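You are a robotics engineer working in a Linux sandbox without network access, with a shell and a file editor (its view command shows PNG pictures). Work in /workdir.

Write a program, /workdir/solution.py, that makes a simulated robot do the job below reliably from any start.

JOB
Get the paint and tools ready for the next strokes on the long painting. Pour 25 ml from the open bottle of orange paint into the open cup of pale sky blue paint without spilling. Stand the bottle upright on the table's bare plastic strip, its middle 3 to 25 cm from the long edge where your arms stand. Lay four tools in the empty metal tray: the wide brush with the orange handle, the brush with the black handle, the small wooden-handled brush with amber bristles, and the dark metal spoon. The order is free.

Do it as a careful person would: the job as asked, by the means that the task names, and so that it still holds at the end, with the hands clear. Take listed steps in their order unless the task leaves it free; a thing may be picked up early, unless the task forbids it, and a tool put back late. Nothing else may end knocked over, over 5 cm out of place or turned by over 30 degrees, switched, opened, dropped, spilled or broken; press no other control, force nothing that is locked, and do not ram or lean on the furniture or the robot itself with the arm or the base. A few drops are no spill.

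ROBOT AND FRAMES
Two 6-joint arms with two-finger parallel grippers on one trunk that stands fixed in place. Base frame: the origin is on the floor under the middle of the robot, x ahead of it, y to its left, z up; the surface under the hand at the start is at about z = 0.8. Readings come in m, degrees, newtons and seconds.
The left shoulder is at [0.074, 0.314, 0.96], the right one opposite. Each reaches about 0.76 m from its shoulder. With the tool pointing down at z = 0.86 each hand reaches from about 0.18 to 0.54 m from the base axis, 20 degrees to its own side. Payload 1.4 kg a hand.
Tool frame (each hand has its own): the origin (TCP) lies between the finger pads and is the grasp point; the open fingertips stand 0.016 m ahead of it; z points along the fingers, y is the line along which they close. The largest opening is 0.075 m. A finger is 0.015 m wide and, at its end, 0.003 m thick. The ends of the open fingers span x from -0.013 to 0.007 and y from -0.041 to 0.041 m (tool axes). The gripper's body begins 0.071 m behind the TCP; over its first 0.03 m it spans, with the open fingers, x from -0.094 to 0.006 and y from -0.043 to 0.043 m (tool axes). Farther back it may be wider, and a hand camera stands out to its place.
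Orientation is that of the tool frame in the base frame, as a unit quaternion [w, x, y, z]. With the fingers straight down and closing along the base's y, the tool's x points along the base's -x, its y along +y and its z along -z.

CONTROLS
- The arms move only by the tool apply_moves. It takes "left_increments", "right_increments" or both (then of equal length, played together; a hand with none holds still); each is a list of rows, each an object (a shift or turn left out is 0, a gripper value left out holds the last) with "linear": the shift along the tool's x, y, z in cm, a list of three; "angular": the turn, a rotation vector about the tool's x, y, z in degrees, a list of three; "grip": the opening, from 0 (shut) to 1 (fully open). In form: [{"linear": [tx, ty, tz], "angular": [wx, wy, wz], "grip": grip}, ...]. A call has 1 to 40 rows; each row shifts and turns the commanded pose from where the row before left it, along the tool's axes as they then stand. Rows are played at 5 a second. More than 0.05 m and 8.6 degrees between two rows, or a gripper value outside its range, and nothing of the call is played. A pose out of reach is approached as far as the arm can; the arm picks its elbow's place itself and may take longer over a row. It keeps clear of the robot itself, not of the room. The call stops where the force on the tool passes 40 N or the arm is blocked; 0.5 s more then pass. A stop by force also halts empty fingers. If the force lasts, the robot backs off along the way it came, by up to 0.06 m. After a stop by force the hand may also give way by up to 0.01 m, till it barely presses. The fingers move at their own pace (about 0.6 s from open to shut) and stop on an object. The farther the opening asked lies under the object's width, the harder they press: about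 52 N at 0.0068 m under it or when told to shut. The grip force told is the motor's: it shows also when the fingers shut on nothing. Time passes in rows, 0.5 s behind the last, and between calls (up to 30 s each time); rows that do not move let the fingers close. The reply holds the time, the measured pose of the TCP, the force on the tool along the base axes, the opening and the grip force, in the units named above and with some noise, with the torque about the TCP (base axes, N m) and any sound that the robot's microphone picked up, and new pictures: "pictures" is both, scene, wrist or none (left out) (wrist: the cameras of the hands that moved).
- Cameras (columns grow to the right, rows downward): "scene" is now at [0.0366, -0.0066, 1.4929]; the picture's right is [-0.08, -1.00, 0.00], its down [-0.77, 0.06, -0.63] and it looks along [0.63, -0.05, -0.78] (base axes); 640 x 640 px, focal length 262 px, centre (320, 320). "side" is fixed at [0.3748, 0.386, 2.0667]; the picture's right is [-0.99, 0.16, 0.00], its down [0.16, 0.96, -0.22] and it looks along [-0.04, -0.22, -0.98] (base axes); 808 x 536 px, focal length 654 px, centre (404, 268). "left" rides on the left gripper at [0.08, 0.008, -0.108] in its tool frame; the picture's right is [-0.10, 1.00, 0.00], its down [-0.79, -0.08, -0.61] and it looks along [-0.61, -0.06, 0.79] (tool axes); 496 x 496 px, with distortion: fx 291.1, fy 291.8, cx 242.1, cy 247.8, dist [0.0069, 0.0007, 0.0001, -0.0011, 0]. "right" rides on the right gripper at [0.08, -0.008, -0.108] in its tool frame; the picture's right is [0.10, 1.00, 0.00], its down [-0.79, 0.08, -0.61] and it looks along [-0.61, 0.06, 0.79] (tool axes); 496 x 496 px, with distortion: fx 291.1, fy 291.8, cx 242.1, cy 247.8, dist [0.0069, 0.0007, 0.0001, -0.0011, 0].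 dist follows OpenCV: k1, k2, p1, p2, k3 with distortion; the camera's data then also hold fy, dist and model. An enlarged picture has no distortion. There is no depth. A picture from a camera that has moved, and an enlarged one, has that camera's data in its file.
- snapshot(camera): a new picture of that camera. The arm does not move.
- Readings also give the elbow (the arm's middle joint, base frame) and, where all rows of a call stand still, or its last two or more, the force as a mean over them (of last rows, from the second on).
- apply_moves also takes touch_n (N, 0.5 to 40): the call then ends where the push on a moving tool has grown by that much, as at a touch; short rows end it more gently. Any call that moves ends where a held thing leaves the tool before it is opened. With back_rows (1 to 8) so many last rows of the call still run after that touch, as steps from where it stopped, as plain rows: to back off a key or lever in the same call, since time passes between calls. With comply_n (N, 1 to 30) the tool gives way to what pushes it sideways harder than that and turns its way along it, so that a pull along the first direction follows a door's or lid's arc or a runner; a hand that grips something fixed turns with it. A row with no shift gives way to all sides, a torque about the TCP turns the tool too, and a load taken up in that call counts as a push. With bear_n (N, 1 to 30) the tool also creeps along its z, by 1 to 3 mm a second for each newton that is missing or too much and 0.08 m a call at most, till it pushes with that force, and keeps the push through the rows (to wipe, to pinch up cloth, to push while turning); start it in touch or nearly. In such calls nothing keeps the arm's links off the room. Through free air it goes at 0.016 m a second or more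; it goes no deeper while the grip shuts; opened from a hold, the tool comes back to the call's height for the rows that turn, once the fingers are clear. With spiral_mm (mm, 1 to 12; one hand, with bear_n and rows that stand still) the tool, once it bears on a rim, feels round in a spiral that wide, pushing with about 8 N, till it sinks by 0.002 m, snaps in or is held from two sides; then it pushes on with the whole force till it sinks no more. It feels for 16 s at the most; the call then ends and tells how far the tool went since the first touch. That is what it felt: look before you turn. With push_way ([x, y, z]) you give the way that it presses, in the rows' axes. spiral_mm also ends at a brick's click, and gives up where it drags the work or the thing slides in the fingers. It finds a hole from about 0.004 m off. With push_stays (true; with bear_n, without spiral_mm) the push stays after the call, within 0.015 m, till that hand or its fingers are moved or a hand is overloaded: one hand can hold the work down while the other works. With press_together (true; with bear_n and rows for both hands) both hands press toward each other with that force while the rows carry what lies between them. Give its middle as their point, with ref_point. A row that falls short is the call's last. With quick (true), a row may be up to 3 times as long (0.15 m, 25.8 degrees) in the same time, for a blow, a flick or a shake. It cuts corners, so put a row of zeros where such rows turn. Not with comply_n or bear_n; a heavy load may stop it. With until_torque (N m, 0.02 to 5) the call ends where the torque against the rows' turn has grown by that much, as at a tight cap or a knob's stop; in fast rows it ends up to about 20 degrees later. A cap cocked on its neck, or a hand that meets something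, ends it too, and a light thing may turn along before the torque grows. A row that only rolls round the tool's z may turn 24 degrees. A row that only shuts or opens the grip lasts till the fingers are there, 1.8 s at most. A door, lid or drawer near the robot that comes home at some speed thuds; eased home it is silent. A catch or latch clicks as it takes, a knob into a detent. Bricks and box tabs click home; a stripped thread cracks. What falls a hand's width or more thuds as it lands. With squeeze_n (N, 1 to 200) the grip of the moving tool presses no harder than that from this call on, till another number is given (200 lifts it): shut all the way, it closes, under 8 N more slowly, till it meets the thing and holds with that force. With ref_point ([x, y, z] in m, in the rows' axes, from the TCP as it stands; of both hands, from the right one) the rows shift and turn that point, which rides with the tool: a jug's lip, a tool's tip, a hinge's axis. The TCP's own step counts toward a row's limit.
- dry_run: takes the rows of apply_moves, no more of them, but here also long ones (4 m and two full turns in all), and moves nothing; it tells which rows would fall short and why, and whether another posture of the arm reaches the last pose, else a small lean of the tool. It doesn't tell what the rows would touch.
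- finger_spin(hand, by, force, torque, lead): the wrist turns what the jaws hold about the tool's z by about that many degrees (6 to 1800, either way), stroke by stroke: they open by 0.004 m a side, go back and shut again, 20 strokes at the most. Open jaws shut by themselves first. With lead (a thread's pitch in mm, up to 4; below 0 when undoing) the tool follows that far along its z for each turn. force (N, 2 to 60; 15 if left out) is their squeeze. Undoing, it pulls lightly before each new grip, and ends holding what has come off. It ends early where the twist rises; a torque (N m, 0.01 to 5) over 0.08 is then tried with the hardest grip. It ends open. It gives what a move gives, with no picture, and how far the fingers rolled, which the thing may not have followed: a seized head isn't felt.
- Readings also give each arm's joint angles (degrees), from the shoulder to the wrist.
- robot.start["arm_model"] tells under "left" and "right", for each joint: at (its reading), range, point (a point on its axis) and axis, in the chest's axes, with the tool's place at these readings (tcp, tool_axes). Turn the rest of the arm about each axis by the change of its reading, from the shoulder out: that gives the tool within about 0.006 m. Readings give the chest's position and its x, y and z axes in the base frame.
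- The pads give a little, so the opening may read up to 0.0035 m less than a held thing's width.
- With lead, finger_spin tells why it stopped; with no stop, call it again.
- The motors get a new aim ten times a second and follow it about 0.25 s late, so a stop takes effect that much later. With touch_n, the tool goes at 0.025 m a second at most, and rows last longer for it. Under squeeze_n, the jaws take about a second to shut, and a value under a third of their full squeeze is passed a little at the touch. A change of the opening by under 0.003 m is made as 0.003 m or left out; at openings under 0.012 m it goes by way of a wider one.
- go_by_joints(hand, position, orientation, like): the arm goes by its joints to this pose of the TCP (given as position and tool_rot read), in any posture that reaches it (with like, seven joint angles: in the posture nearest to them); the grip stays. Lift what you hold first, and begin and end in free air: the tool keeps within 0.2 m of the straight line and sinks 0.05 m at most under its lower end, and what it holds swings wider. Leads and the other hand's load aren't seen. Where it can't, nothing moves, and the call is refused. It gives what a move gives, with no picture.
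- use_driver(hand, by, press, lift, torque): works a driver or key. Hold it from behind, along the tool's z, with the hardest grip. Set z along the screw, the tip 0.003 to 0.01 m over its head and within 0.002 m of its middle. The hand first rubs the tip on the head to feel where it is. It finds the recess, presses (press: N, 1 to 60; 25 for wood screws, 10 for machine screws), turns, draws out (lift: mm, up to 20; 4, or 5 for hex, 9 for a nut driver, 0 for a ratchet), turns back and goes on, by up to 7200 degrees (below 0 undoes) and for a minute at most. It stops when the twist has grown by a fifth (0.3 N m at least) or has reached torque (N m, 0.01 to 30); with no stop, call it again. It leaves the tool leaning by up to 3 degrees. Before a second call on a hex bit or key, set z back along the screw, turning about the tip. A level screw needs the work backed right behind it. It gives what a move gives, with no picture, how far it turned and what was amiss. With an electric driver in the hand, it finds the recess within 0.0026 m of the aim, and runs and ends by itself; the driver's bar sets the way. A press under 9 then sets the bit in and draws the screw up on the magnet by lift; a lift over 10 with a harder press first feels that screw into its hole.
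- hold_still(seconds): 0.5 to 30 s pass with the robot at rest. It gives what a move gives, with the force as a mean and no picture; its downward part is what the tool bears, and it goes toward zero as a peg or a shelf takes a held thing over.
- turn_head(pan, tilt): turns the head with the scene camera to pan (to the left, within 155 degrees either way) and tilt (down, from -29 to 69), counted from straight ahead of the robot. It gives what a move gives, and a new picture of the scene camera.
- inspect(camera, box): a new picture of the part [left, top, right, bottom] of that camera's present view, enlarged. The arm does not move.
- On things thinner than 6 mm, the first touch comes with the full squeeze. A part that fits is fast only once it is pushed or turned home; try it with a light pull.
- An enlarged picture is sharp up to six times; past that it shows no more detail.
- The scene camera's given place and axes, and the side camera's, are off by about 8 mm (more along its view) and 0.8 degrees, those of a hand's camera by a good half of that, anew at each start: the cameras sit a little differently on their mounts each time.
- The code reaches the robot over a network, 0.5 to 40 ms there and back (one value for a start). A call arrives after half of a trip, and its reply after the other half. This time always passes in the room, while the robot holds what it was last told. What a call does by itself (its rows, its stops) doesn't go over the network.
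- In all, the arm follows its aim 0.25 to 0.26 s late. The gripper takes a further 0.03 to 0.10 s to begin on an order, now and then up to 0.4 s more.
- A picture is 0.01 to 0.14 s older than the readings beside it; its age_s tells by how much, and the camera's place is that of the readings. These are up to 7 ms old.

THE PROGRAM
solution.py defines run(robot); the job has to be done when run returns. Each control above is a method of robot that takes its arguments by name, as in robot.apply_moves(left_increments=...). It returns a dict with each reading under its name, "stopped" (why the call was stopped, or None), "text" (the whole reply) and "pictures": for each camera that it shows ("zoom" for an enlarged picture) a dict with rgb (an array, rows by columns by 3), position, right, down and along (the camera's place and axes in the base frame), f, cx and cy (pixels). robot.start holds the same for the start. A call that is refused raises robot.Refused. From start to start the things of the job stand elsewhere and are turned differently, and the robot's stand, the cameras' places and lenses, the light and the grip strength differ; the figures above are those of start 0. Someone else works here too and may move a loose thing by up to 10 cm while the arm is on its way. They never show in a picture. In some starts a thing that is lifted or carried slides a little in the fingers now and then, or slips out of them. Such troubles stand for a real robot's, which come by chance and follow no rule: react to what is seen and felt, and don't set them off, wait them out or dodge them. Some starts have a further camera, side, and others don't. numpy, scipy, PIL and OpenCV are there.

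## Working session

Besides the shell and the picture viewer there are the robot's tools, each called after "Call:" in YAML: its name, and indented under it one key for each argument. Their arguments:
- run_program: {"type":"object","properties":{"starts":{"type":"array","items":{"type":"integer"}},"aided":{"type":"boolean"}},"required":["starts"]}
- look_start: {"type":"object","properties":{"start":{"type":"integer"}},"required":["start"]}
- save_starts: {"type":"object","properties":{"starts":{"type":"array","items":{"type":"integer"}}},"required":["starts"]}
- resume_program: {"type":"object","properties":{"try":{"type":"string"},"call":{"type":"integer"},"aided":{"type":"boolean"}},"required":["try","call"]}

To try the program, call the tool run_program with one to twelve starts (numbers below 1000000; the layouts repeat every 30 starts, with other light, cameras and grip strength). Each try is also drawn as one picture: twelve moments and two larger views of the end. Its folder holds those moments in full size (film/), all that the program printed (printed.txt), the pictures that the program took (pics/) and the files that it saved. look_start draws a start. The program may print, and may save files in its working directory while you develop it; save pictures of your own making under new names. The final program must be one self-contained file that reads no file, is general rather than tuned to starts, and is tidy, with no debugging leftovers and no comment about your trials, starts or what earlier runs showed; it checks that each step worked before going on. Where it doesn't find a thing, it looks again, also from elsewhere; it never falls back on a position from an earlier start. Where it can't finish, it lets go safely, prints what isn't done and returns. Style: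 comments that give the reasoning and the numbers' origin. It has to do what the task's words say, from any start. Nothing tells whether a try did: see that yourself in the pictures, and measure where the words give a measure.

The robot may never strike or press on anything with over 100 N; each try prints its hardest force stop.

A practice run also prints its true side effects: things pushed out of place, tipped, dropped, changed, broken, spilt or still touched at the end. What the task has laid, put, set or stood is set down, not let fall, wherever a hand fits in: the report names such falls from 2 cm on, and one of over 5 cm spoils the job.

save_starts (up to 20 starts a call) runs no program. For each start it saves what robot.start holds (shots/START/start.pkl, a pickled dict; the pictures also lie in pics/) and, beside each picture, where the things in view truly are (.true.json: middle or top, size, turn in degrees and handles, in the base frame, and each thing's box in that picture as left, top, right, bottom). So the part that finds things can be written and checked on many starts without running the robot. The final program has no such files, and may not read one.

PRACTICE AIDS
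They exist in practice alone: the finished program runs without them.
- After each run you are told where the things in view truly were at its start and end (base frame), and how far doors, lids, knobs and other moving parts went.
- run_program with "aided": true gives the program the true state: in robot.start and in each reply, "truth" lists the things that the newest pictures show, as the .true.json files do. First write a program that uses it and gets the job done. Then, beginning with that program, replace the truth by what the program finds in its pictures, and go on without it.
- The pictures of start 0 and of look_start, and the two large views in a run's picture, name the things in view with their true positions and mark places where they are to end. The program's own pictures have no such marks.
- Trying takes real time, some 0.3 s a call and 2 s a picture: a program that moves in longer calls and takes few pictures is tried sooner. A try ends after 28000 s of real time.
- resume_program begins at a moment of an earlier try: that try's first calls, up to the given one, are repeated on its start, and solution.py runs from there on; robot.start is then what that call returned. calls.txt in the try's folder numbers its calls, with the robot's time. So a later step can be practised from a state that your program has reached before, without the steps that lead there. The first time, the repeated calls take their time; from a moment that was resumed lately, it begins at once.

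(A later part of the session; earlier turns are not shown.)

```bash
cd /workdir; cat src/a_geom.py src/b_hand.py src/c_view.py
```

```text
import math

import cv2
import numpy as np
from scipy.optimize import least_squares, minimize
from scipy.spatial.transform import Rotation

# ---------------------------------------------------------------- geometry
TABLE = 0.8                         # height of the table top (task text)
UP = np.array([0.0, 0.0, 1.0])


def rot(axis, deg):
    axis = np.asarray(axis, float)
    return Rotation.from_rotvec(axis / np.linalg.norm(axis) * math.radians(deg)).as_matrix()


def turn_of(R):
    """Rotation vector of R in degrees."""
    return np.degrees(Rotation.from_matrix(R).as_rotvec())


def turned(vector):
    return Rotation.from_rotvec(np.radians(vector)).as_matrix()


def heading(deg):
    return np.array([math.cos(math.radians(deg)), math.sin(math.radians(deg)), 0.0])


def bearing(v):
    return math.degrees(math.atan2(v[1], v[0]))


def wrap(deg, period=360):
    return (deg + period / 2) % period - period / 2


def at(xy, z):
    return np.array([xy[0], xy[1], z])


def tool_axes(yaw, lean):
    """Fingers closing level; lean 0 points down, lean 90 points along the heading yaw."""
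    c, s, e = math.cos(math.radians(lean)), math.sin(math.radians(lean)), heading(yaw)
    return np.column_stack([-c * e - s * UP, heading(yaw + 90), s * e - c * UP])


# ---------------------------------------------------------------- the arm
# Link lengths and ranges are those of robot.start["arm_model"].  Joints here:
# swing, shoulder, elbow (0 = stretched), wrist pitch, wrist swing, roll.
UPPER, FORE, WRIST, SHOULDER = 0.264, 0.2523, 0.074, 0.02
WRIST_TO_TCP = np.array([0.0437, 0.0, 0.1666])
LOW = np.array([-148, -88, 0, -74.2, -88, -118])
HIGH = np.array([148, 118, 161, 101.7, 88, 118])


def arm_base(side):
    return np.array([0.06, 0.3 * side, 0.96])


def joints_for(p, R, side):
    """Joint angles that give the TCP pose (p, R), or None if it is too far."""
    d = p - R @ WRIST_TO_TCP - arm_base(side)
    swing = bearing(d)
    e, n, z = heading(swing), heading(swing + 90), R[:, 2]
    pitch = math.atan2(-z[2], z @ e)
    x0 = -e * math.sin(pitch) - UP * math.cos(pitch)
    y0 = n * math.sqrt(max(0.0, 1 - (z @ n) ** 2)) - (e * math.cos(pitch) - UP * math.sin(pitch)) * (z @ n)
    r, h = d @ e - SHOULDER - WRIST * math.cos(pitch), d[2] + WRIST * math.sin(pitch)
    far = math.hypot(r, h)
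    if not 0.05 < far < UPPER + FORE:
        return None
    shoulder = math.pi / 2 - math.atan2(h, r) - math.acos((UPPER**2 + far**2 - FORE**2) / (2 * UPPER * far))
    elbow = math.pi - math.acos((UPPER**2 + FORE**2 - far**2) / (2 * UPPER * FORE))
    rest = [shoulder, elbow, pitch + math.pi / 2 - shoulder - elbow,
            math.asin(max(-1.0, min(1.0, z @ n))), math.atan2(R[:, 0] @ y0, R[:, 0] @ x0)]
    return np.array([swing, *np.degrees(rest)])


def pose_for(q, side):
    """The TCP pose at the joint angles q."""
    e, n = heading(q[0]), heading(q[0] + 90)
    shoulder, elbow, wrist, out, roll = np.radians(q[1:])
    pitch = shoulder + elbow + wrist - math.pi / 2
    a = e * math.cos(pitch) - UP * math.sin(pitch)
    z, y0 = a * math.cos(out) + n * math.sin(out), n * math.cos(out) - a * math.sin(out)
    x0 = -e * math.sin(pitch) - UP * math.cos(pitch)
    c, s = math.cos(roll), math.sin(roll)
    R = np.column_stack([x0 * c + y0 * s, y0 * c - x0 * s, z])
    r = SHOULDER + UPPER * math.sin(shoulder) + FORE * math.sin(shoulder + elbow)
    h = UPPER * math.cos(shoulder) + FORE * math.cos(shoulder + elbow)
    return arm_base(side) + r * e + h * UP + WRIST * a + R @ WRIST_TO_TCP, R


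def slack(p, R, side):
    """Degrees between the nearest joint and its stop; negative where out of reach."""
    q = joints_for(p, R, side)
    return -99.0 if q is None else float(min((q - LOW).min(), (HIGH - q).min()))


class Hand:
    """One arm.  Its soft joints sag, so each goal is sent with a bias that the readings teach."""

    def __init__(self, robot, name):
        self.robot, self.name, self.side = robot, name, 1 if name == "left" else -1
        self.read(robot.start)
        self.goal = self.sent = (self.p, self.R)
        self.bias, self.bias_turn = np.zeros(3), np.zeros(3)
        self.stopped = None

    def read(self, reply):
        w, x, y, z = reply[self.name + "_tool_rot"]
        self.p, self.R = np.array(reply[self.name + "_position"]), Rotation.from_quat([x, y, z, w]).as_matrix()
        self.width = reply[self.name + "_grip_width"]

    def play(self, goals, opening=None, **options):
        """One row for each goal.  False if the robot stopped them or fell short."""
        for first in range(0, len(goals), 40):
            rows = []
            for self.goal in goals[first:first + 40]:
                p, R = self.goal[0] + self.bias, turned(self.bias_turn) @ self.goal[1]
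                rows.append({"linear": (100 * self.sent[1].T @ (p - self.sent[0])).tolist(),
                             "angular": turn_of(self.sent[1].T @ R).tolist()})
                if opening is not None:
                    rows[-1]["grip"] = float(np.clip(opening / 0.075, 0, 1))
                self.sent = (p, R)
            reply = self.robot.apply_moves(**{self.name + "_increments": rows}, **options)
            self.read(reply)
            self.stopped = reply["stopped"] or next((key for key in reply if "out of reach" in key), None)
            if self.stopped:                  # the robot now counts from where the tool stands
                self.goal = self.sent = (self.p, self.R)
                self.bias, self.bias_turn = np.zeros(3), np.zeros(3)
                return False
        return True

    def move(self, p, R=None, step=0.02, turn=5.0, **options):
        """Straight to a pose, at step metres and turn degrees a row at the most."""
        p0, R0 = self.goal
        spin = np.zeros(3) if R is None else turn_of(R @ R0.T)
        n = max(1, math.ceil(np.linalg.norm(p - p0) / step), math.ceil(np.linalg.norm(spin) / turn))
        return self.play([(p0 + (p - p0) * k / n, turned(spin * k / n) @ R0) for k in range(1, n + 1)], **options)

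    def settle(self, within=0.002, tries=3):
        """Work off what the readings show of sag and friction."""
        for _ in range(tries):
            off, off_turn = self.goal[0] - self.p, turn_of(self.goal[1] @ self.R.T)
            if np.linalg.norm(off) < within and np.linalg.norm(off_turn) < 1.5:
                break
            self.bias = self.bias + 0.85 * np.clip(off, -0.025, 0.025)
            self.bias_turn = self.bias_turn + 0.6 * np.clip(off_turn, -6, 6)
            if not self.play([self.goal]):
                return False
        return True

    def grip(self, opening, **options):
        return self.play([self.goal], opening=opening, **options)

    def touch_down(self, lowest):
        """Down in small steps until the readings stop following: the force reading is too rough to feel a touch.

        The arm gives about 0.55 N for each mm that it is held back, so this presses with some 4 N.
        """
        self.move(self.goal[0] - 0.01 * UP)          # takes up the joints' friction
        least = self.p[2] - self.goal[0][2]
        while self.goal[0][2] > lowest and not self.stopped:
            if self.p[2] - self.goal[0][2] < least + 0.002:
                self.bias = self.bias + 0.5 * at(self.goal[0] - self.p, 0)
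            self.move(self.goal[0] - 0.004 * UP)
            lag = self.p[2] - self.goal[0][2]
            least = min(least + 0.0003, lag)
            if lag > least + 0.006:
                return True
        return False


# ---------------------------------------------------------------- pictures
def tones(rgb):
    """Log brightness, red over green and green over blue: light and colour cast only add to them."""
    mix = np.array([[0.25, 1.5, 0.0], [0.25, -1.5, 1.5], [0.25, 0.0, -1.5]], np.float32)
    return np.log(np.asarray(rgb, np.float32) + 15) @ mix


def read_at(image, u):
    """The image at the pixels u (any shape, last axis column and row), and which of them lie in it."""
    flat = np.asarray(u, np.float32).reshape(-1, 2)
    padded = np.pad(flat, ((0, -len(flat) % 1024), (0, 0))).reshape(-1, 1024, 2)
    values = cv2.remap(image, padded, None, cv2.INTER_LINEAR, borderMode=cv2.BORDER_REPLICATE)
    values = values.reshape(-1, *image.shape[2:])[:len(flat)].reshape(*np.shape(u)[:-1], *image.shape[2:])
    return values, ((u >= 0) & (u <= np.array(image.shape[1::-1]) - 1)).all(-1)


def corners(low, high):
    return np.array([[x, y, z] for x in (low[0], high[0]) for y in (low[1], high[1]) for z in (low[2], high[2])])


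def grid(*axes):
    return np.stack(np.meshgrid(*axes, indexing="ij"), -1)


def climb(score, start, steps):
    """The local maximum of score near start, and its height."""
    start = np.asarray(start, float)
    simplex = np.vstack([np.zeros(len(start)), np.eye(len(start))])
    best = minimize(lambda x: -score(start + x * steps), simplex[0], method="Nelder-Mead",
                    options={"initial_simplex": simplex, "xatol": 0.02, "fatol": 1e-4, "maxfev": 500})
    return start + best.x * steps, -float(best.fun)


class View:
    """A picture with its camera.  The hand lenses distort by under a pixel, which is left out."""

    def __init__(self, picture):
        self.rgb = np.ascontiguousarray(picture["rgb"])
        self.eye = np.array(picture["position"], float)
        self.axes = np.array([picture["right"], picture["down"], picture["along"]], float)
        self.f, self.centre = float(picture["f"]), np.array([picture["cx"], picture["cy"]], float)
        self.tones = cv2.GaussianBlur(tones(self.rgb), (0, 0), 0.8)
        self.free = np.ones(self.rgb.shape[:2], np.float32)

    def pixel(self, points):
        d = (np.asarray(points) - self.eye) @ self.axes.T
        return self.centre + self.f * d[..., :2] / np.maximum(d[..., 2:], 1e-3)

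    def hide(self, points, margin=12):
        """Leave out the part of the picture that a convex body covers."""
        hull = cv2.convexHull(np.clip(self.pixel(points), -2000, 2000).astype(np.int32))
        cv2.fillConvexPoly(self.free, hull, 0)
        cv2.polylines(self.free, [hull], True, 0, 2 * margin)

    def read(self, points):
        """The tones seen at these points, and a weight that is 0 where they are out of sight."""
        u = self.pixel(points)
        values, inside = read_at(self.tones, u)
        return values, inside * read_at(self.free, u)[0]

    def box(self, points):
        """The part of the picture that holds these points."""
        u, (h, w) = self.pixel(points), self.rgb.shape[:2]
        low, high = np.clip(u.min(0), 0, [w - 24, h - 24]), np.clip(u.max(0), 24, [w, h])
        return [int(v) for v in (*low, *np.maximum(high, low + 24))]


class Mosaic:
    """Several enlarged parts of one camera's view, read like one picture."""

    def __init__(self, views):
        self.views, self.eye = views, views[0].eye

    def read(self, points):
        values, seen = np.zeros(points.shape, np.float32), np.zeros(points.shape[:-1], np.float32)
        for view in self.views:
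            todo = seen == 0
            if todo.any():
                values[todo], seen[todo] = view.read(points[todo])
        return values, seen


def from_above(view, z):
    """The tones on a level plane, rows along XS and columns along YS; unseen cells get the usual tone."""
    fine = [np.repeat(axis, 2) + np.tile([-CELL / 4, CELL / 4], len(axis)) for axis in (XS, YS)]
    values, seen = view.read(grid(*fine, [z])[:, :, 0])
    values[seen < 1] = np.median(values[seen == 1], axis=0)
    return cv2.resize(cv2.GaussianBlur(values, (0, 0), 0.7), (len(YS), len(XS)), interpolation=cv2.INTER_AREA)
```

```bash
cd /workdir; cat src/d_things.py src/dd_gauge.py
```

```text
# ---------------------------------------------------------------- the things
# All sizes and colours were measured in enlarged pictures.
CELL = 0.004
XS, YS = np.arange(0.17, 0.70, CELL), np.arange(-0.62, 0.66, CELL)      # where the arms can work
STRIP_RGB = (175, 153, 137)


class Tool:
    """A flat thing.  Its axis runs from its middle to its head; the arguments are in mm.

    outline: (place, half width); parts: (where it ends, colour); levels: height of its outline at
    tail and head; hold: a slim place near the centre of weight; lane: its place across the tray,
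    such that the gaps between the four come out even.
    """

    def __init__(self, outline, parts, height, levels, hold, lane):
        self.along, self.half = np.array(outline).T / 1000
        self.ends, self.colours = np.array([p[0] for p in parts]) / 1000, tones([p[1] for p in parts])
        self.height, self.hold, self.lane = height / 1000, hold / 1000, lane / 1000
        self.width = 2 * np.interp(self.hold, self.along, self.half)
        points = grid(np.arange(-0.13, 0.13, 0.003), np.arange(-0.036, 0.0361, 0.0015)).reshape(-1, 2)
        look, counts = self.paint(points, 0.002)
        level = np.interp(points[counts, 0], self.along[[0, -1]], np.array(levels) / 1000)
        self.points, self.look = np.column_stack([points[counts], level]), look[counts]
        steps = np.linspace(self.along[0] + 0.006, self.along[-1] - 0.012, 14)
        self.beads = np.column_stack([steps, np.interp(steps, self.along, self.half)])

    def paint(self, points, soft):
        """How it differs from the strip at these points of its own frame, and which lie within 9 mm of it."""
        a, b = points[..., 0], np.abs(points[..., 1])
        out = np.maximum(b - np.interp(a, self.along, self.half), np.abs(a) - self.along[-1])
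        colour = self.colours[np.minimum(np.searchsorted(self.ends, a), len(self.ends) - 1)] - tones(STRIP_RGB)
        return colour * np.clip(0.5 - out / soft, 0, 1)[..., None].astype(np.float32), out < 0.009


TOOLS = {
    "wide brush": Tool([(-118, 4), (-112, 10), (-100, 13), (-80, 13), (-35, 9), (-25, 11), (3, 23), (118, 25)],
                       [(3, (225, 95, 25)), (46, (135, 105, 30)), (92, (180, 130, 65)), (118, (185, 160, 140))],
                       height=18, levels=(9, 9), hold=-36, lane=21),
    "black brush": Tool([(-104, 4), (-96, 9.5), (5, 9.7), (65, 17), (104, 18)],
                        [(5, (45, 35, 30)), (65, (160, 95, 20)), (104, (135, 75, 40))],
                        height=21, levels=(12, 6), hold=-12, lane=-30),
    "small brush": Tool([(-82, 4), (-75, 9), (-55, 10.3), (-10, 8), (30, 13), (82, 14)],
                        [(30, (208, 160, 115)), (55, (170, 128, 75)), (82, (170, 90, 50))],
                        height=8, levels=(4, 4), hold=-8, lane=-66),
    "spoon": Tool([(-77, 2), (-62, 6.3), (-10, 3.5), (17, 2.8), (24, 12), (35, 18), (50, 19), (66, 14), (77, 4)],
                  [(17, (35, 25, 18)), (77, (50, 36, 24))],
                  height=11, levels=(1, 11), hold=-12, lane=62),
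}


def placed(points, pose):
    """Points (along, across, up) of a thing on the table in the base frame; pose: one or many (x, y, yaw)."""
    pose = np.asarray(pose, float)[..., None, :]
    c, s, (a, b, up) = np.cos(np.radians(pose[..., 2])), np.sin(np.radians(pose[..., 2])), np.asarray(points).T
    x, y = pose[..., 0] + c * a - s * b, pose[..., 1] + s * a + c * b
    return np.stack([x, y, np.zeros_like(x) + TABLE + up], -1)


def likeness(view, tool, pose, scale=1.0, every=1):
    """1 where the picture shows the tool's pattern at its usual contrast, less where little of it is in sight."""
    values, seen = view.read(placed(tool.points[::every] * scale, pose))
    w = (seen / (seen.sum(-1, keepdims=True) + 1e-6))[..., None]
    a, b = (x - (w * x).sum(-2, keepdims=True) for x in (values, tool.look[::every]))
    agree = 2 * (w * a * b).sum((-1, -2)) / ((w * (a * a + b * b)).sum((-1, -2)) + 1e-4)
    return agree * np.minimum(1, seen.mean(-1) / 0.4)


def peaks(scores, count, apart):
    """Indices of the highest places of a map of scores."""
    scores = scores.copy()
    for _ in range(count):
        i, j = np.unravel_index(scores.argmax(), scores.shape)
        scores[max(0, i - apart):i + apart + 1, max(0, j - apart):j + apart + 1] = -np.inf
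        yield i, j


def rough_places(table, paint, reach, yaws):
    """The three best (x, y, yaw) of a flat pattern: likeness() at every cell at once, by correlation."""
    layers, squares = cv2.split(table), (table**2).sum(-1)
    offsets, scores = grid(*[np.arange(-round(reach / CELL), round(reach / CELL) + 1) * CELL] * 2), []
    for yaw in yaws:
        look, counts = paint(offsets @ rot(UP, yaw)[:2, :2], 0.007)
        look, w = (look - look[counts].mean(0)) * counts[..., None], counts.astype(np.float32)
        spread = cv2.filter2D(squares, -1, w) - (cv2.filter2D(table, -1, w)**2).sum(-1) / w.sum()
        common = sum(cv2.filter2D(layer, -1, part) for layer, part in zip(layers, cv2.split(look)))
        scores.append(2 * common / (spread + (look**2).sum()))
    which = np.argmax(scores, 0)
    best = np.max(scores, 0)
    return [(np.array([XS[i], YS[j], yaws[which[i, j]]]), best[i, j]) for i, j in peaks(best, 3, 8)]


def find_tool(view, table, tool):
    fits = [climb(lambda x: likeness(view, tool, x), guess, np.array([0.003, 0.003, 3]))
            for guess, _ in rough_places(table, tool.paint, 0.13, np.arange(-180, 180, 7.5))]
    return max(fits, key=lambda fit: fit[1])


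def spot_tool(view, tool, guess, reach):
    """The tool near guess in a hand's picture, and its likeness.

    The hand's height is some mm off, so the scale is fitted too; the pose is right at the place to hold.
    """
    shifts = np.linspace(-reach, reach, 2 * round(reach / 0.005) + 1)
    near = guess + grid(shifts, shifts, np.arange(-12, 13, 4)).reshape(-1, 3)
    start = near[likeness(view, tool, near, every=11).argmax()]
    fit, score = climb(lambda x: likeness(view, tool, x[:3], x[3], every=2) - (x[3] - 1)**2, (*start, 1),
                       np.array([0.003, 0.003, 2, 0.03]))
    return np.array([*(fit[:2] + (fit[3] - 1) * tool.hold * heading(fit[2])[:2]), fit[2]]), score


TRAY_RIM, TRAY_FLOOR, TRAY_HEIGHT = np.array([0.1525, 0.1075]), np.array([0.133, 0.088]), 0.022


def paint_tray(points, soft):
    """The tray's walls are a darker band between its floor and the table."""
    out = (np.abs(points) - TRAY_RIM).max(-1)
    band = np.clip(0.5 + (0.008 - np.abs(out + 0.009)) / soft, 0, 1)
    return (band[..., None] * [-0.25, 0, 0]).astype(np.float32), (out > -0.034) & (out < 0.012)


def fit_tray(view, guess, reach=0.036):
    """The pose near guess at which most of the rim, a thin bright line, shows, and how much (0 to 1).

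    The camera's error makes the tray look up to 7 % too large or small, so opposite sides are
    searched for separately and then paired.
    """
    shifts, best = np.arange(-reach, reach, 0.001), (guess, 0.0)
    apart = np.abs(shifts[:, None] - shifts)
    for yaw in guess[2] + np.arange(-8, 8.1, 0.5):
        middle, score = at(guess, TABLE + TRAY_HEIGHT), 0.0
        for axis in (0, 1):
            out, along = heading(yaw + 90 * axis), heading(yaw + 90 * axis + 90)
            a, b = grid(shifts, np.linspace(-0.7, 0.7, 20) * TRAY_RIM[1 - axis]).transpose(2, 0, 1)[..., None]
            shown = []
            for side in (-1, 1):
                bright = view.read(at(guess, middle[2]) + (a + side * (TRAY_RIM[axis] - 0.002)) * out + b * along)[0][..., 0]
                ridge = bright - np.maximum(np.roll(bright, 4, 0), np.roll(bright, -4, 0))
                ridge[:4] = ridge[-4:] = 0
                shown.append(np.tanh(ridge.clip(0) / 0.08).mean(1))
            pairs = (shown[0][:, None] + shown[1]) * (apart < 0.14 * TRAY_RIM[axis])
            i, j = next(peaks(pairs, 1, 0))
            middle, score = middle + out * (shifts[i] + shifts[j]) / 2, score + pairs[i, j] / 4
        if score > best[1]:
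            best = np.array([*middle[:2], yaw]), score
    return best


def find_tray(view, table):
    fits = [fit_tray(view, guess) for guess, _ in rough_places(table, paint_tray, 0.2, np.arange(-90, 90, 5.0))]
    return max(fits, key=lambda fit: fit[1])


class Round:
    """An upright round thing.  body: (height, radius) at the foot and top of its part of one colour,
    in mm; sign: the mix of tones that is about 1 higher on that part than beside it."""

    def __init__(self, body, sign, hue, leeway, radius, height):
        self.body, self.sign, self.hue, self.leeway = np.array(body) / 1000, np.array(sign), hue, leeway
        self.radius, self.height = radius / 1000, height / 1000

    def likeness(self, view, foot, gap, axis=UP, strip=None):
        """Contrast along its outline, both flanks and the near half of its foot; foot: one or many places."""
        (z0, r0), (z1, r1) = self.body
        t, arc = np.linspace(0.1, 1, 7), np.radians(np.linspace(-75, 75, 7))
        foot = np.asarray(foot)[..., None, :]
        toward = (view.eye - foot) @ (np.eye(3) - np.outer(axis, axis))
        far = np.linalg.norm(toward, axis=-1, keepdims=True)
        angle = np.concatenate([t * 0 + 1, t * 0 - 1, arc * 2 / np.pi])[:, None] * np.arccos(np.minimum(r0 / far, 1))
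        t = np.concatenate([t, t, arc * 0])[:, None]
        out = (toward * np.cos(angle) + np.cross(axis, toward) * np.sin(angle)) / far
        edge = foot + out * (r0 + t * (r1 - r0)) + (z0 + t * (z1 - z0)) * axis
        ray = (edge - view.eye) / np.linalg.norm(edge - view.eye, axis=-1, keepdims=True)
        out -= ray * (out * ray).sum(-1, keepdims=True)
        out *= gap / np.linalg.norm(out, axis=-1, keepdims=True)
        (inner, seen), (outer, also) = view.read(edge - out), view.read(edge + out)
        score = np.tanh((inner - outer) @ self.sign)
        if strip is not None:             # tells it from other things of its shape
            core = view.read(foot + t[:4] * z1 * axis)[0]
            off = np.median(np.linalg.norm((core - strip)[..., 1:] - self.hue, axis=-1), axis=-1, keepdims=True)
            score = score * np.clip(2 - off / self.leeway, 0, 1)
        return (score * seen * also).sum(-1) / np.maximum((seen * also).sum(-1), 0.6 * len(t))

    def fit(self, view, xy, strip=None):
        for gap in (0.004, 0.001):
            xy, _ = climb(lambda x: self.likeness(view, at(x, TABLE), gap), xy, np.full(2, gap))
        return xy, float(self.likeness(view, at(xy, TABLE), 0.003, strip=strip))

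    def find(self, view, strip):
        scores = self.likeness(view, grid(XS, YS, [TABLE])[:, :, 0], 0.004, strip=strip)
        return max((self.fit(view, (XS[i], YS[j]), strip) for i, j in peaks(scores, 3, 8)), key=lambda fit: fit[1])

    def spot(self, view, foot, axis, spans):
        """Its foot, axis and likeness in one picture; spans: three shifts within which to search.

        Only the axis' lean across the picture is fitted: its lean in depth hardly shows.
        """
        line, spans = foot - view.eye, np.asarray(spans)
        lengths = np.linalg.norm(spans, axis=1)
        near = grid(*[np.linspace(-1, 1, 2 * math.ceil(length / 0.004) + 1) for length in lengths]).reshape(-1, 3)
        x = (*near[self.likeness(view, foot + near @ spans, 0.004, axis).argmax()], 0)
        for gap in (0.003, 0.001):
            x, _ = climb(lambda x: self.likeness(view, foot + x[:3] @ spans, gap, rot(line, x[3]) @ axis)
                         - 0.02 * (x[:3] @ x[:3] + (x[3] / 6)**2), x, np.array([*(gap / lengths), 2]))
        foot, axis = foot + x[:3] @ spans, rot(line, x[3]) @ axis
        return foot, axis, float(self.likeness(view, foot, 0.003, axis))


BOTTLE = Round([(2, 29), (60, 29.5)], (0, 2.0, 0), hue=(1.05, 0.74), leeway=0.3, radius=30, height=158)
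CUP = Round([(2, 24.5), (60, 33)], (7, -1.5, -3), hue=(-0.39, -0.25), leeway=0.08, radius=40, height=94)


def find_edge(table):
    """The x of the table's near edge, where the dark floor ends and the bright strip begins."""
    bright = np.median(table[:, np.abs(YS - 0.08) < 0.35, 0], axis=1)
    rise = bright[3:] - bright[:-3]
    return XS[rise[XS[:-3] < 0.42].argmax()] + 1.5 * CELL


def find_cap(view, strip):
    """Likely places of the bottle's nozzle cap: a white 40 mm disc, brighter than nearly all around it."""
    level = from_above(view, TABLE + 0.022)
    bright, steps = np.ascontiguousarray(level[..., 0]), []
    for angle in range(0, 360, 24):
        inner, outer = (cv2.warpAffine(bright, np.column_stack([np.eye(2), heading(angle)[:2] * r / CELL]),
                                       bright.shape[::-1], borderMode=cv2.BORDER_REPLICATE) for r in (0.014, 0.025))
        steps.append(inner - outer)
    white = np.linalg.norm((level - strip)[..., 1:] - (-0.11, -0.09), axis=-1) < 0.08
    scores = np.percentile(steps, 25, axis=0) * white
    return [np.array([XS[i], YS[j]]) for i, j in peaks(scores, 4, 8) if scores[i, j] > 0.06]


def cup_radius(height):
    """Of the paint in the cup."""
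    return 0.0255 + 0.128 * height


class Gauge:
    """The paint's level in the cup, as the right hand's camera sees it from the side.

    That camera points some degrees off, so its turn and range are first fitted to the paint's body.
    """
    HEIGHTS = np.arange(0.045, 0.09, 0.0001)

    def __init__(self, eye, cup):
        self.eye, self.foot = eye, at(cup, TABLE) - eye
        self.frame = rot(UP, bearing(self.foot)).T
        self.fit = np.zeros(4)                # roll, tilt and pan in degrees, and metres farther

    def points(self, fit, angle, height, out=0.0):
        """On the cup's wall, or so far outside it; angle 0 is its far side."""
        r = cup_radius(height) + out
        local = np.stack(np.broadcast_arrays(r * np.cos(np.radians(angle)), r * np.sin(np.radians(angle)), height), -1)
        ray = (local @ self.frame + self.foot).reshape(-1, 3) + fit[..., None, 3:] * self.frame[0]
        world = self.eye + ray @ np.swapaxes(turned(fit[..., :3] @ self.frame), -1, -2)
        return world.reshape(*fit.shape[:-1], *local.shape)

    def outline(self, view, fit, gap):
        """The tones just inside and just outside of the flanks and, in the last 12 places, the foot."""
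        side, arc = np.linspace(0.005, 0.052, 16), np.linspace(130, 230, 12)
        angle, height = np.concatenate([side * 0 + 95, side * 0 - 95, arc]), np.concatenate([side, side, arc * 0])
        return [view.read(self.points(fit, angle, height - g * (height == 0), 0.0008 + g * (height > 0)))[0] for g in (-gap, gap)]

    def search(self, view):
        """Finds a patch of the cup's shape and of one bluish colour; returns how sure that is (to about 1)."""
        turns = np.arange(-13, 13.1, 0.4)
        fits = grid([-3, 3], turns, turns, [0]).reshape(-1, 4)
        inner, outer = self.outline(view, fits, 0.004)
        core = view.read(self.points(fits, np.tile([145, 180, 215], 4), np.repeat([0.008, 0.02, 0.032, 0.044], 3)))[0]
        colour = core.mean(1, keepdims=True)
        inside, outside, middle = (np.tanh(np.linalg.norm((x - colour) * (2, 7, 7), axis=-1)).mean(1) for x in (inner, outer, core))
        scores = (2 * outside - inside - middle) * np.clip((outer[:, -12:] - colour).mean(1) @ (0, 1, 1) / 0.4, 0, 1)
        self.fit = fits[scores.argmax()]
        return float(scores.max())

    def refine(self, view):
        scan = np.linspace(-1, 1, 15)
        for gap, spans in ((0.0012, (6, 0.6, 0.7, 0.03)), (0.0006, (2, 0.2, 0.2, 0.012))):
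            for moved in ((1, 0, 1, 1), (0, 1, 0, 0)):
                fits = self.fit + grid(*[scan * span if m else [0] for m, span in zip(moved, spans)]).reshape(-1, 4)
                inner, outer = self.outline(view, fits, gap)
                edges = np.tanh(np.linalg.norm((outer - inner) * (3, 5, 5), axis=-1)).mean(1)
                self.fit = fits[(edges - (fits[:, 3] / 0.15)**2).argmax()]

    def wall(self, view):
        """The tones along the cup's far wall: rows by HEIGHTS."""
        return view.read(self.points(self.fit, np.linspace(-50, 50, 80), self.HEIGHTS[:, None]))[0]

    @staticmethod
    def steps(wall):
        """For each height, how much of the wall shows the end of something bright or of another colour."""
        step = np.roll(wall, 5, 0) - np.roll(wall, -5, 0)
        step[:5] = step[-5:] = 0
        return np.tanh(step[..., 0] / 0.15 + np.linalg.norm(step[..., 1:], axis=-1) / 0.3).mean(1)


def millilitres(low, high):
    return 1e6 * math.pi * cup_radius((low + high) / 2)**2 * (high - low)
```

```bash
cd /workdir; cat src/e_plan.py src/f_job.py
```

```text
# ---------------------------------------------------------------- keeping clear of things
# A finger's sections, measured in pictures of the hand: (z, least x, thickness) in the tool frame.
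FINGER = [(0.016, -0.010, 0.003), (0.0, -0.022, 0.008), (-0.020, -0.040, 0.014),
          (-0.040, -0.056, 0.022), (-0.055, -0.080, 0.033), (-0.062, -0.097, 0.037)]


def finger_points(opening, side):
    return np.array([(x, side * (opening / 2 + y), z) for z, least, thick in FINGER
                     for x in np.linspace(least, 0.007, 4) for y in (0, thick)])


def hand_points(opening):
    """Points on the fingers, the body, the motor and the camera, in the tool frame."""
    body = grid(np.linspace(-0.094, 0.006, 4), np.linspace(-1, 1, 5) * (opening / 2 + 0.037), [-0.071, -0.1])
    motor = [np.array([-0.044, 0, z]) + 0.035 * heading(a) for z in (-0.13, -0.17, -0.21) for a in range(0, 360, 45)]
    camera = grid([0.04, 0.075, 0.106], [-0.025, 0.025], [-0.095, -0.13])
    return np.vstack([finger_points(opening, 1), finger_points(opening, -1), body.reshape(-1, 3), motor, camera.reshape(-1, 3)])


def gaps(points, posts):
    """Distance from the points to each post.  A post is an upright cylinder: (x, y, radius, top)."""
    aside = np.hypot(points[:, None, 0] - posts[:, 0], points[:, None, 1] - posts[:, 1]) - posts[:, 2]
    above = points[:, None, 2] - posts[:, 3]
    return np.where((aside > 0) & (above > 0), np.hypot(aside, above), np.maximum(aside, above)).min(0)


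def tool_posts(tool, pose):
    centres = placed(np.outer(tool.beads[:, 0], [1, 0, 0]), pose)
    return np.column_stack([centres[:, :2], tool.beads[:, 1], centres[:, 2] + tool.height])


def tray_posts(pose):
    rim = grid(np.linspace(-1, 1, 21), np.linspace(-1, 1, 15), [0]).reshape(-1, 3)
    rim = placed(rim[np.abs(rim).max(1) == 1] * [*(TRAY_RIM - 0.008), 0], pose)
    return np.column_stack([rim[:, :2], np.tile([0.008, TABLE + TRAY_HEIGHT], (len(rim), 1))])


def joint_path(corners_q, side, step, turn):
    """Poses along straight joint moves, at most step metres and turn degrees apart."""
    poses = []
    for q0, q1 in zip(corners_q, corners_q[1:]):
        probe = [pose_for(q0 + (q1 - q0) * t, side) for t in np.linspace(0, 1, 5)]
        need = max(max(np.linalg.norm(b[0] - a[0]) / step, np.linalg.norm(turn_of(b[1] @ a[1].T)) / turn)
                   for a, b in zip(probe, probe[1:]))
        n = math.ceil(4 * need - 1e-6)
        poses += [pose_for(q0 + (q1 - q0) * k / n, side) for k in range(1, n + 1)]
    return poses


def nearest_joints(p, R, side):
    """Joints for (p, R); where it is out of reach, for a pose a little nearer or leaning more."""
    inward = heading(bearing(arm_base(side) - p))
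    q = next(q for q in (joints_for(p + back * inward, R, side) for back in np.arange(0, 0.4, 0.004)) if q is not None)
    return np.clip(q, LOW + 3, HIGH - 3)


def route(start, end, side, points, posts, step, turn):
    """The lowest way from start to end that keeps the points (tool frame) clear of the posts and the table.

    Returns its poses and the metres of clearance that it lacks.
    """
    def clearances(pose):
        world = points @ pose[1].T + pose[0]
        return np.append(gaps(world, posts), world[:, 2].min() - TABLE)

    # 3 cm covers the errors of the head camera and the arm; next to the ends, no nearer than they are.
    wanted = np.minimum(0.03, np.minimum(clearances(start), clearances(end)) - 0.003)
    options = []
    for height in (0.0, 0.89, 0.93, 0.97, 1.01, 1.06, 1.11):
        for back in (0.0, 0.07, 0.14):
            ends = [nearest_joints(*pose, side) for pose in (start, end)]
            over = []
            for p, R in (start, end):
                out = at(p - arm_base(side), 0)
                inward = out * min(back, max(0, np.linalg.norm(out) - 0.24)) / np.linalg.norm(out)
                over.append(nearest_joints(at(p, max(p[2], height)) - inward, R, side))
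            poses = joint_path([ends[0], *over, ends[1]], side, step, turn)[:-1] + [end]
            lack = max(0.0, max((wanted - clearances(pose)).max() for pose in poses))
            if lack == 0:
                return poses, lack
            options.append((poses, lack))
    return min(options, key=lambda option: option[1])


# ---------------------------------------------------------------- how to take a tool and where to lay it
def opening_for(tool):
    return tool.width + 0.028             # 14 mm a side: twice the error that is left after two looks


def grasp_pose(tool, pose, flip, lean):
    """The fingertips on the table, either side of the place to hold."""
    R = tool_axes(pose[2] + flip, lean)
    tips = placed([(tool.hold, 0, 0)], pose)[0]
    return tips - 0.016 * R[:, 2] * [0.5, 0.5, 1] + 0.007 * math.sin(math.radians(max(lean, 0))) * UP, R


def laying_pose(tool, slot, flip, lean, roll):
    """The same hold with the tool at slot; rolling it about its own axis buys reach."""
    p, R = grasp_pose(tool, slot, flip, lean)
    axis, tilt = placed([(tool.hold, 0, 0.004)], slot)[0], rot(heading(slot[2]), roll)
    return axis + tilt @ (p - axis) + 0.002 * UP, tilt @ R


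def slots(tool, tray, neighbours):
    """Places on the tray's floor as (merit, (x, y, yaw)): its own lane, with even gaps to what lies there."""
    # The spoon's lane is on the side of the left arm, the only one that reaches the spoon.
    yaw = tray[2] + (0 if heading(tray[2] + 90) @ (arm_base(1) - at(tray, 0)) > 0 else 180)
    spare = TRAY_FLOOR[0] - tool.along[-1] - 0.016
    options = []
    for turn in (0, 180):
        for along in np.unique(np.linspace(-1, 1, 5) * max(spare, 0)):
            for across in np.arange(-0.076, 0.077, 0.004):
                slot = np.array([*placed([(along, across, 0)], (*tray[:2], yaw))[0, :2], yaw + turn])
                gap = TRAY_FLOOR[1] - abs(across) - tool.half.max()
                if len(neighbours):
                    own = tool_posts(tool, slot)
                    between = np.linalg.norm(own[:, None, :2] - neighbours[:, :2], axis=-1) - own[:, 2:3] - neighbours[:, 2]
                    gap = min(gap, between.min())
                if TRAY_FLOOR[1] - abs(across) > tool.half.max():
                    options.append((300 * min(gap, 0.008) + 60 * min(gap, 0.016) - 90 * abs(across - tool.lane), slot))
    return sorted(options, key=lambda option: -option[0])


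def comfort(p, R, side, rise):
    """Degrees left to the joints' stops at this pose, and a little above it; the elbow's count half."""
    least = 99.0
    for q in (joints_for(p, R, side), joints_for(p + rise * UP, R, side)):
        if q is None:
            return -99.0
        least = min(least, (q - LOW).min(), (HIGH - q).min(), q[2] / 2)
    return least


def plan_tool(tool, pose, tray, posts, neighbours):
    """The best (merit, clearance, side, flip, lean, slot, roll), or None if no hand can do it."""
    places, points, best = slots(tool, tray, neighbours), hand_points(opening_for(tool)), None
    for side in (1, -1):
        for flip in (0, 180):
            for lean in (-10, 0, 10, 20, 30):      # at 40 degrees the camera would touch the tools
                p, R = grasp_pose(tool, pose, flip, lean)
                ease = comfort(p, R, side, 0.05)
                if ease < 6:
                    continue
                clear = min(gaps(points @ R.T + p + rise * UP, posts).min() for rise in (0, 0.04, 0.08))
                merit = 400 * min(clear, 0.008) + 100 * min(clear, 0.025) + 0.15 * min(ease, 18) - 0.03 * abs(lean - 12)
                for worth, slot in places:
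                    if best is not None and merit + worth + 2.7 < best[0]:
                        break
                    for roll in (0, -10, 10, -20, 20):
                        ease = comfort(*laying_pose(tool, slot, flip, lean, roll), side, 0.05)
                        total = merit + worth + 0.15 * min(ease, 18) - 0.07 * abs(roll)
                        if ease >= 6 and (best is None or total > best[0]):
                            best = (total, clear, side, flip, lean, slot, roll)
    return best


# ---------------------------------------------------------------- how to take, tip and stand the bottle
HOLD = 0.085                              # up the bottle: lower, the hand's camera would meet the table
BACKS = (0.10, 0.045, 0.0)                # the first look, the second, and the hold
NECK = 0.018                              # radius of the bottle's mouth


def holding_pose(foot, yaw, lean, back=0.0):
    """The fingers round the upright bottle; or so far back, with its foot in the camera's view."""
    depth = np.interp(lean, (55, 69), (-0.002, 0.002))      # deeper, the hand's body would meet the neck
    return foot + (HOLD + 0.15 * back) * UP + (depth - back) * heading(yaw), tool_axes(yaw, lean - 80 * back)


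def bottle_points(lean):
    """Points on the held bottle, in the tool frame."""
    p, R = holding_pose(np.zeros(3), 0, lean)
    rings = [(0, 0.03), (0.045, 0.03), (0.09, 0.03), (0.135, 0.03), (BOTTLE.height, NECK)]
    return (np.array([z * UP + r * heading(a) for z, r in rings for a in range(0, 360, 45)]) - p) @ R


def plan_hold(xy, posts, leans=(69, 62, 55)):
    """The best way for the left hand to the bottle at xy: (merit, clearance, yaw, lean).

    Over 69 degrees of lean the camera meets the table, under 55 the hand meets the bottle's neck.
    """
    points, options = hand_points(0.075), []
    for swing in range(-60, 61, 10):
        yaw = bearing(at(xy, 0) - arm_base(1)) + swing
        for lean in leans:
            poses = [holding_pose(at(xy, TABLE), yaw, lean, back) for back in BACKS]
            ease = min(comfort(p, R, 1, 0.04) for p, R in poses)
            if ease > 1:
                clear = min(gaps(points @ R.T + p, posts).min() for p, R in poses)
                merit = 400 * min(clear, 0.012) + 80 * min(clear, 0.035) + 0.4 * min(ease, 8) - 0.02 * abs(swing)
                options.append((merit + 0.1 * lean, clear, yaw, lean))
    return max(options, default=None)


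def plan_stand(edge, bare, posts, lean):
    """Where to stand the bottle, as (xy, yaw): on bare strip, well inside the 3 to 25 cm that are asked for."""
    options = []
    for xy in grid(edge + np.arange(0.08, 0.201, 0.02), np.arange(-0.08, 0.47, 0.025)).reshape(-1, 2):
        room = gaps(at(xy, TABLE)[None], posts).min() - BOTTLE.radius
        plan = plan_hold(xy, posts, [lean]) if room > 0.02 else None
        if plan is not None:
            merit = plan[0] + 100 * min(room, 0.05) - 25 * abs(xy[0] - edge - 0.14) + 3 * bare(xy)
            options.append((merit, xy, plan[2]))
    return max(options, key=lambda option: option[0])[1:] if options else None


def lip_place(cup, way, tilt):
    """Where the lip is to be: a little short of the cup's middle, the bottle's body 22 mm clear of the rim."""
    over = np.interp(tilt, (40, 60, 70, 80), (0.12, 0.072, 0.057, 0.046))
    return at(cup, TABLE + CUP.height + over) + 0.012 * heading(way)


def pouring_pose(cup, lean, way, twist, tilt):
    """The hand with the bottle tipped toward the heading way; twist: the hand's yaw against that heading."""
    p, R = holding_pose(-BOTTLE.height * UP - NECK * heading(way), way + twist, lean)
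    tip = rot(heading(way + 90), tilt)
    return lip_place(cup, way, tilt) + tip @ p, tip @ R


def plan_pour(cup, lean, posts):
    """The best (way, twist).  Tipped across the head camera's view, the bottle's foot and the cup's foot show."""
    points, options = np.vstack([hand_points(0.06), bottle_points(lean)]), []
    across = bearing(cup) - 110
    for way in across + np.arange(-40, 41, 10):
        for twist in range(0, 46, 5):
            poses = [pouring_pose(cup, lean, way, twist, tilt) for tilt in (40, 55, 70, 88)]
            ease = min(comfort(p, R, 1, 0.02) for p, R in poses)
            if ease > 4:
                clear = min(gaps(points @ R.T + p, posts).min() for p, R in poses)
                merit = 300 * min(clear, 0.02) + 0.2 * min(ease, 20) - 0.04 * abs(way - across) - 0.04 * abs(twist - 20)
                options.append((merit, way, twist))
    return max(options)[1:] if options else None


def watching_pose(cup, far, elevation):
    """The right hand with its camera on the paint in the cup, which shows beyond the fingertips."""
    yaw = bearing(at(cup, 0) - arm_base(-1))
    R = tool_axes(yaw, 66 - elevation)
    eye = at(cup, TABLE + 0.068) - far * rot(heading(yaw + 90), elevation) @ heading(yaw)
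    return eye - R @ (0.08, -0.008, -0.108), R


# ---------------------------------------------------------------- the job
class Setback(Exception):
    """A step didn't work out; the job looks again and goes on from what it sees."""


class Job:
    def __init__(self, robot):
        self.robot = robot
        self.hands = {1: Hand(robot, "left"), -1: Hand(robot, "right")}
        self.tools, self.tray, self.bottle, self.cup, self.cap = {}, None, None, None, None

    # ---- looking
    def zoom(self, camera, whole, points):
        return View(self.robot.inspect(camera=camera, box=whole.box(points))["pictures"]["zoom"])

    def survey(self, pan=5, tilt=58):
        """Where everything is, from the head camera with both arms parked."""
        self.whole = View(self.robot.turn_head(pan=pan, tilt=tilt)["pictures"]["scene"])
        view = Mosaic([self.zoom("scene", self.whole, corners((0.18, y0, TABLE), (0.66, y1, TABLE)))
                       for y0, y1 in ((-0.2, 0.22), (0.19, 0.62), (-0.6, -0.17))])
        table = from_above(view, TABLE + 0.008)
        self.strip = np.median(table[(XS > 0.33) & (XS < 0.48)].reshape(-1, 3), axis=0)
        self.edge = find_edge(table)
        self.scores = {}

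        def sure(fit, least):
            self.scores[len(self.scores)] = round(fit[1], 2)
            return fit[0] if fit[1] > least else None

        self.tray = sure(find_tray(view, from_above(view, TABLE + 0.015)), 0.7)
        self.bottle = sure(BOTTLE.find(view, self.strip), 0.6)
        self.cup = sure(CUP.find(view, self.strip), 0.6)
        self.tools = {name: sure(find_tool(view, table, tool), 0.68) for name, tool in TOOLS.items()}
        self.cap = None
        known = self.posts()
        self.cap = next((xy for xy in find_cap(view, self.strip) if gaps(at(xy, TABLE)[None], known).min() > 0.035
                         and not self.in_tray(xy)), None)

    def hand_view(self, hand):
        view = View(self.robot.snapshot(camera=hand.name)["pictures"][hand.name])
        for part in (finger_points(hand.width, 1), finger_points(hand.width, -1),
                     corners((-0.09, -0.07, -0.058), (0.006, 0.07, -0.075))):
            view.hide(part @ hand.R.T + hand.p)
        return view

    def in_tray(self, points, inset=0.0):
        if self.tray is None:
            return False
        local = (np.atleast_2d(points)[:, :2] - self.tray[:2]) @ rot(UP, self.tray[2])[:2, :2]
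        return bool((np.abs(local) < TRAY_RIM - inset).all())

    def is_laid(self, name):
        pose = self.tools[name]
        return pose is not None and self.in_tray(placed(np.outer(TOOLS[name].along[[0, -1]], [1, 0, 0]), pose), 0.004)

    def posts(self, but=()):
        """All that stands or lies on the table, as posts."""
        posts = [np.array([[0.95, y, 0.27, 0.92] for y in np.arange(-0.3, 0.5, 0.1)])]
        posts += [tool_posts(TOOLS[name], pose) for name, pose in self.tools.items() if pose is not None and name not in but]
        for name, xy, radius, height in (("bottle", self.bottle, BOTTLE.radius, BOTTLE.height),
                                         ("cup", self.cup, CUP.radius, CUP.height), ("cap", self.cap, 0.021, 0.057)):
            if xy is not None and name not in but:
                posts.append([[*xy, radius, TABLE + height]])
        if self.tray is not None and "tray" not in but:
            posts.append(tray_posts(self.tray))
        return np.vstack(posts)

    # ---- moving
    def travel(self, hand, p, R, load=None, but=(), **options):
        """To a pose by the lowest clear way; load: points of a held thing in the tool frame."""
        points = hand_points(max(hand.width, options.get("opening", 0)))
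        pace = (0.035, 6.5)
        if load is not None:
            points, pace = np.vstack([points, load]), (0.02, 4.0)
        poses, lack = route(hand.goal, (p, R), hand.side, points, self.posts(but), *pace)
        if lack > 0.012:
            raise Setback(f"no clear way for the {hand.name} hand")
        if not hand.play(poses, **options):
            raise Setback(hand.stopped)

    def park(self, hand):
        """Beside the table, out of the head camera's way."""
        yaw = 70 * hand.side
        self.travel(hand, at(arm_base(hand.side) + 0.24 * heading(yaw), 1.0), tool_axes(yaw, 15))

    # ---- the tools
    def plan(self, name):
        neighbours = [tool_posts(TOOLS[other], pose) for other, pose in self.tools.items()
                      if other != name and pose is not None and self.in_tray(pose)]
        return plan_tool(TOOLS[name], self.tools[name], self.tray, self.posts(but=[name]),
                         np.vstack([np.zeros((0, 4)), *neighbours]))

    def lay(self, name, plan):
        tool, (_, _, side, flip, lean, slot, roll) = TOOLS[name], plan
        hand, pose = self.hands[side], self.tools[name]
        for rise, reach, more_lean in ((0.085, 0.06, max(0, 18 - lean)), (0.035, 0.02, 0)):
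            p, R = grasp_pose(tool, pose, flip, lean + more_lean)
            if rise > 0.05:
                self.travel(hand, p + rise * UP, R, opening=0.075)
            else:
                hand.move(p + rise * UP, R, opening=opening_for(tool))
            hand.settle(0.004)
            self.note('look', name, pose, rise)
            pose, score = spot_tool(self.hand_view(hand), tool, pose, reach)
            self.note('spot', name, pose, score)
            if score < 0.55:
                raise Setback(f"the {name} isn't where it was")
        p, R = grasp_pose(tool, pose, flip, lean)
        hand.move(p + 0.035 * UP, R)
        hand.settle()
        if not hand.touch_down(p[2] - 0.03):
            raise Setback("the fingers didn't meet the table")
        self.note('touch', name, pose, hand.p - p)
        hand.move(hand.goal[0] + 0.004 * UP)
        hand.grip(0)
        self.note('grip', name, pose, hand.width)
        load = (placed([(a, b * w, up) for a, w in tool.beads for b in (-1, 1) for up in (0, tool.height)], pose) - p) @ R
        hand.move(p + 0.05 * UP, step=0.012)
        self.note('lift', name, pose, hand.width)
        offset = at(pose - self.tools[name], 0)
        p, R = laying_pose(tool, slot, flip, lean, roll)
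        self.travel(hand, p + offset + 0.05 * UP, R, load, but=[name])
        hand.settle()
        self.note('over', name, slot, offset)
        self.hand_view(hand)
        self.zoom("scene", self.whole, corners((*(self.tray[:2] - 0.19), TABLE), (*(self.tray[:2] + 0.19), TABLE)))
        hand.move(hand.goal[0] - 0.012 * UP)
        hand.touch_down(p[2] - 0.03)
        self.note('down', name, slot, hand.p - p - offset)
        hand.move(hand.goal[0] + 0.004 * UP)
        hand.grip(tool.width + 0.014)
        hand.move(hand.goal[0] + 0.06 * UP)
        self.note('laid', name, slot, 0)
        self.tools[name] = slot
        self.park(hand)
```

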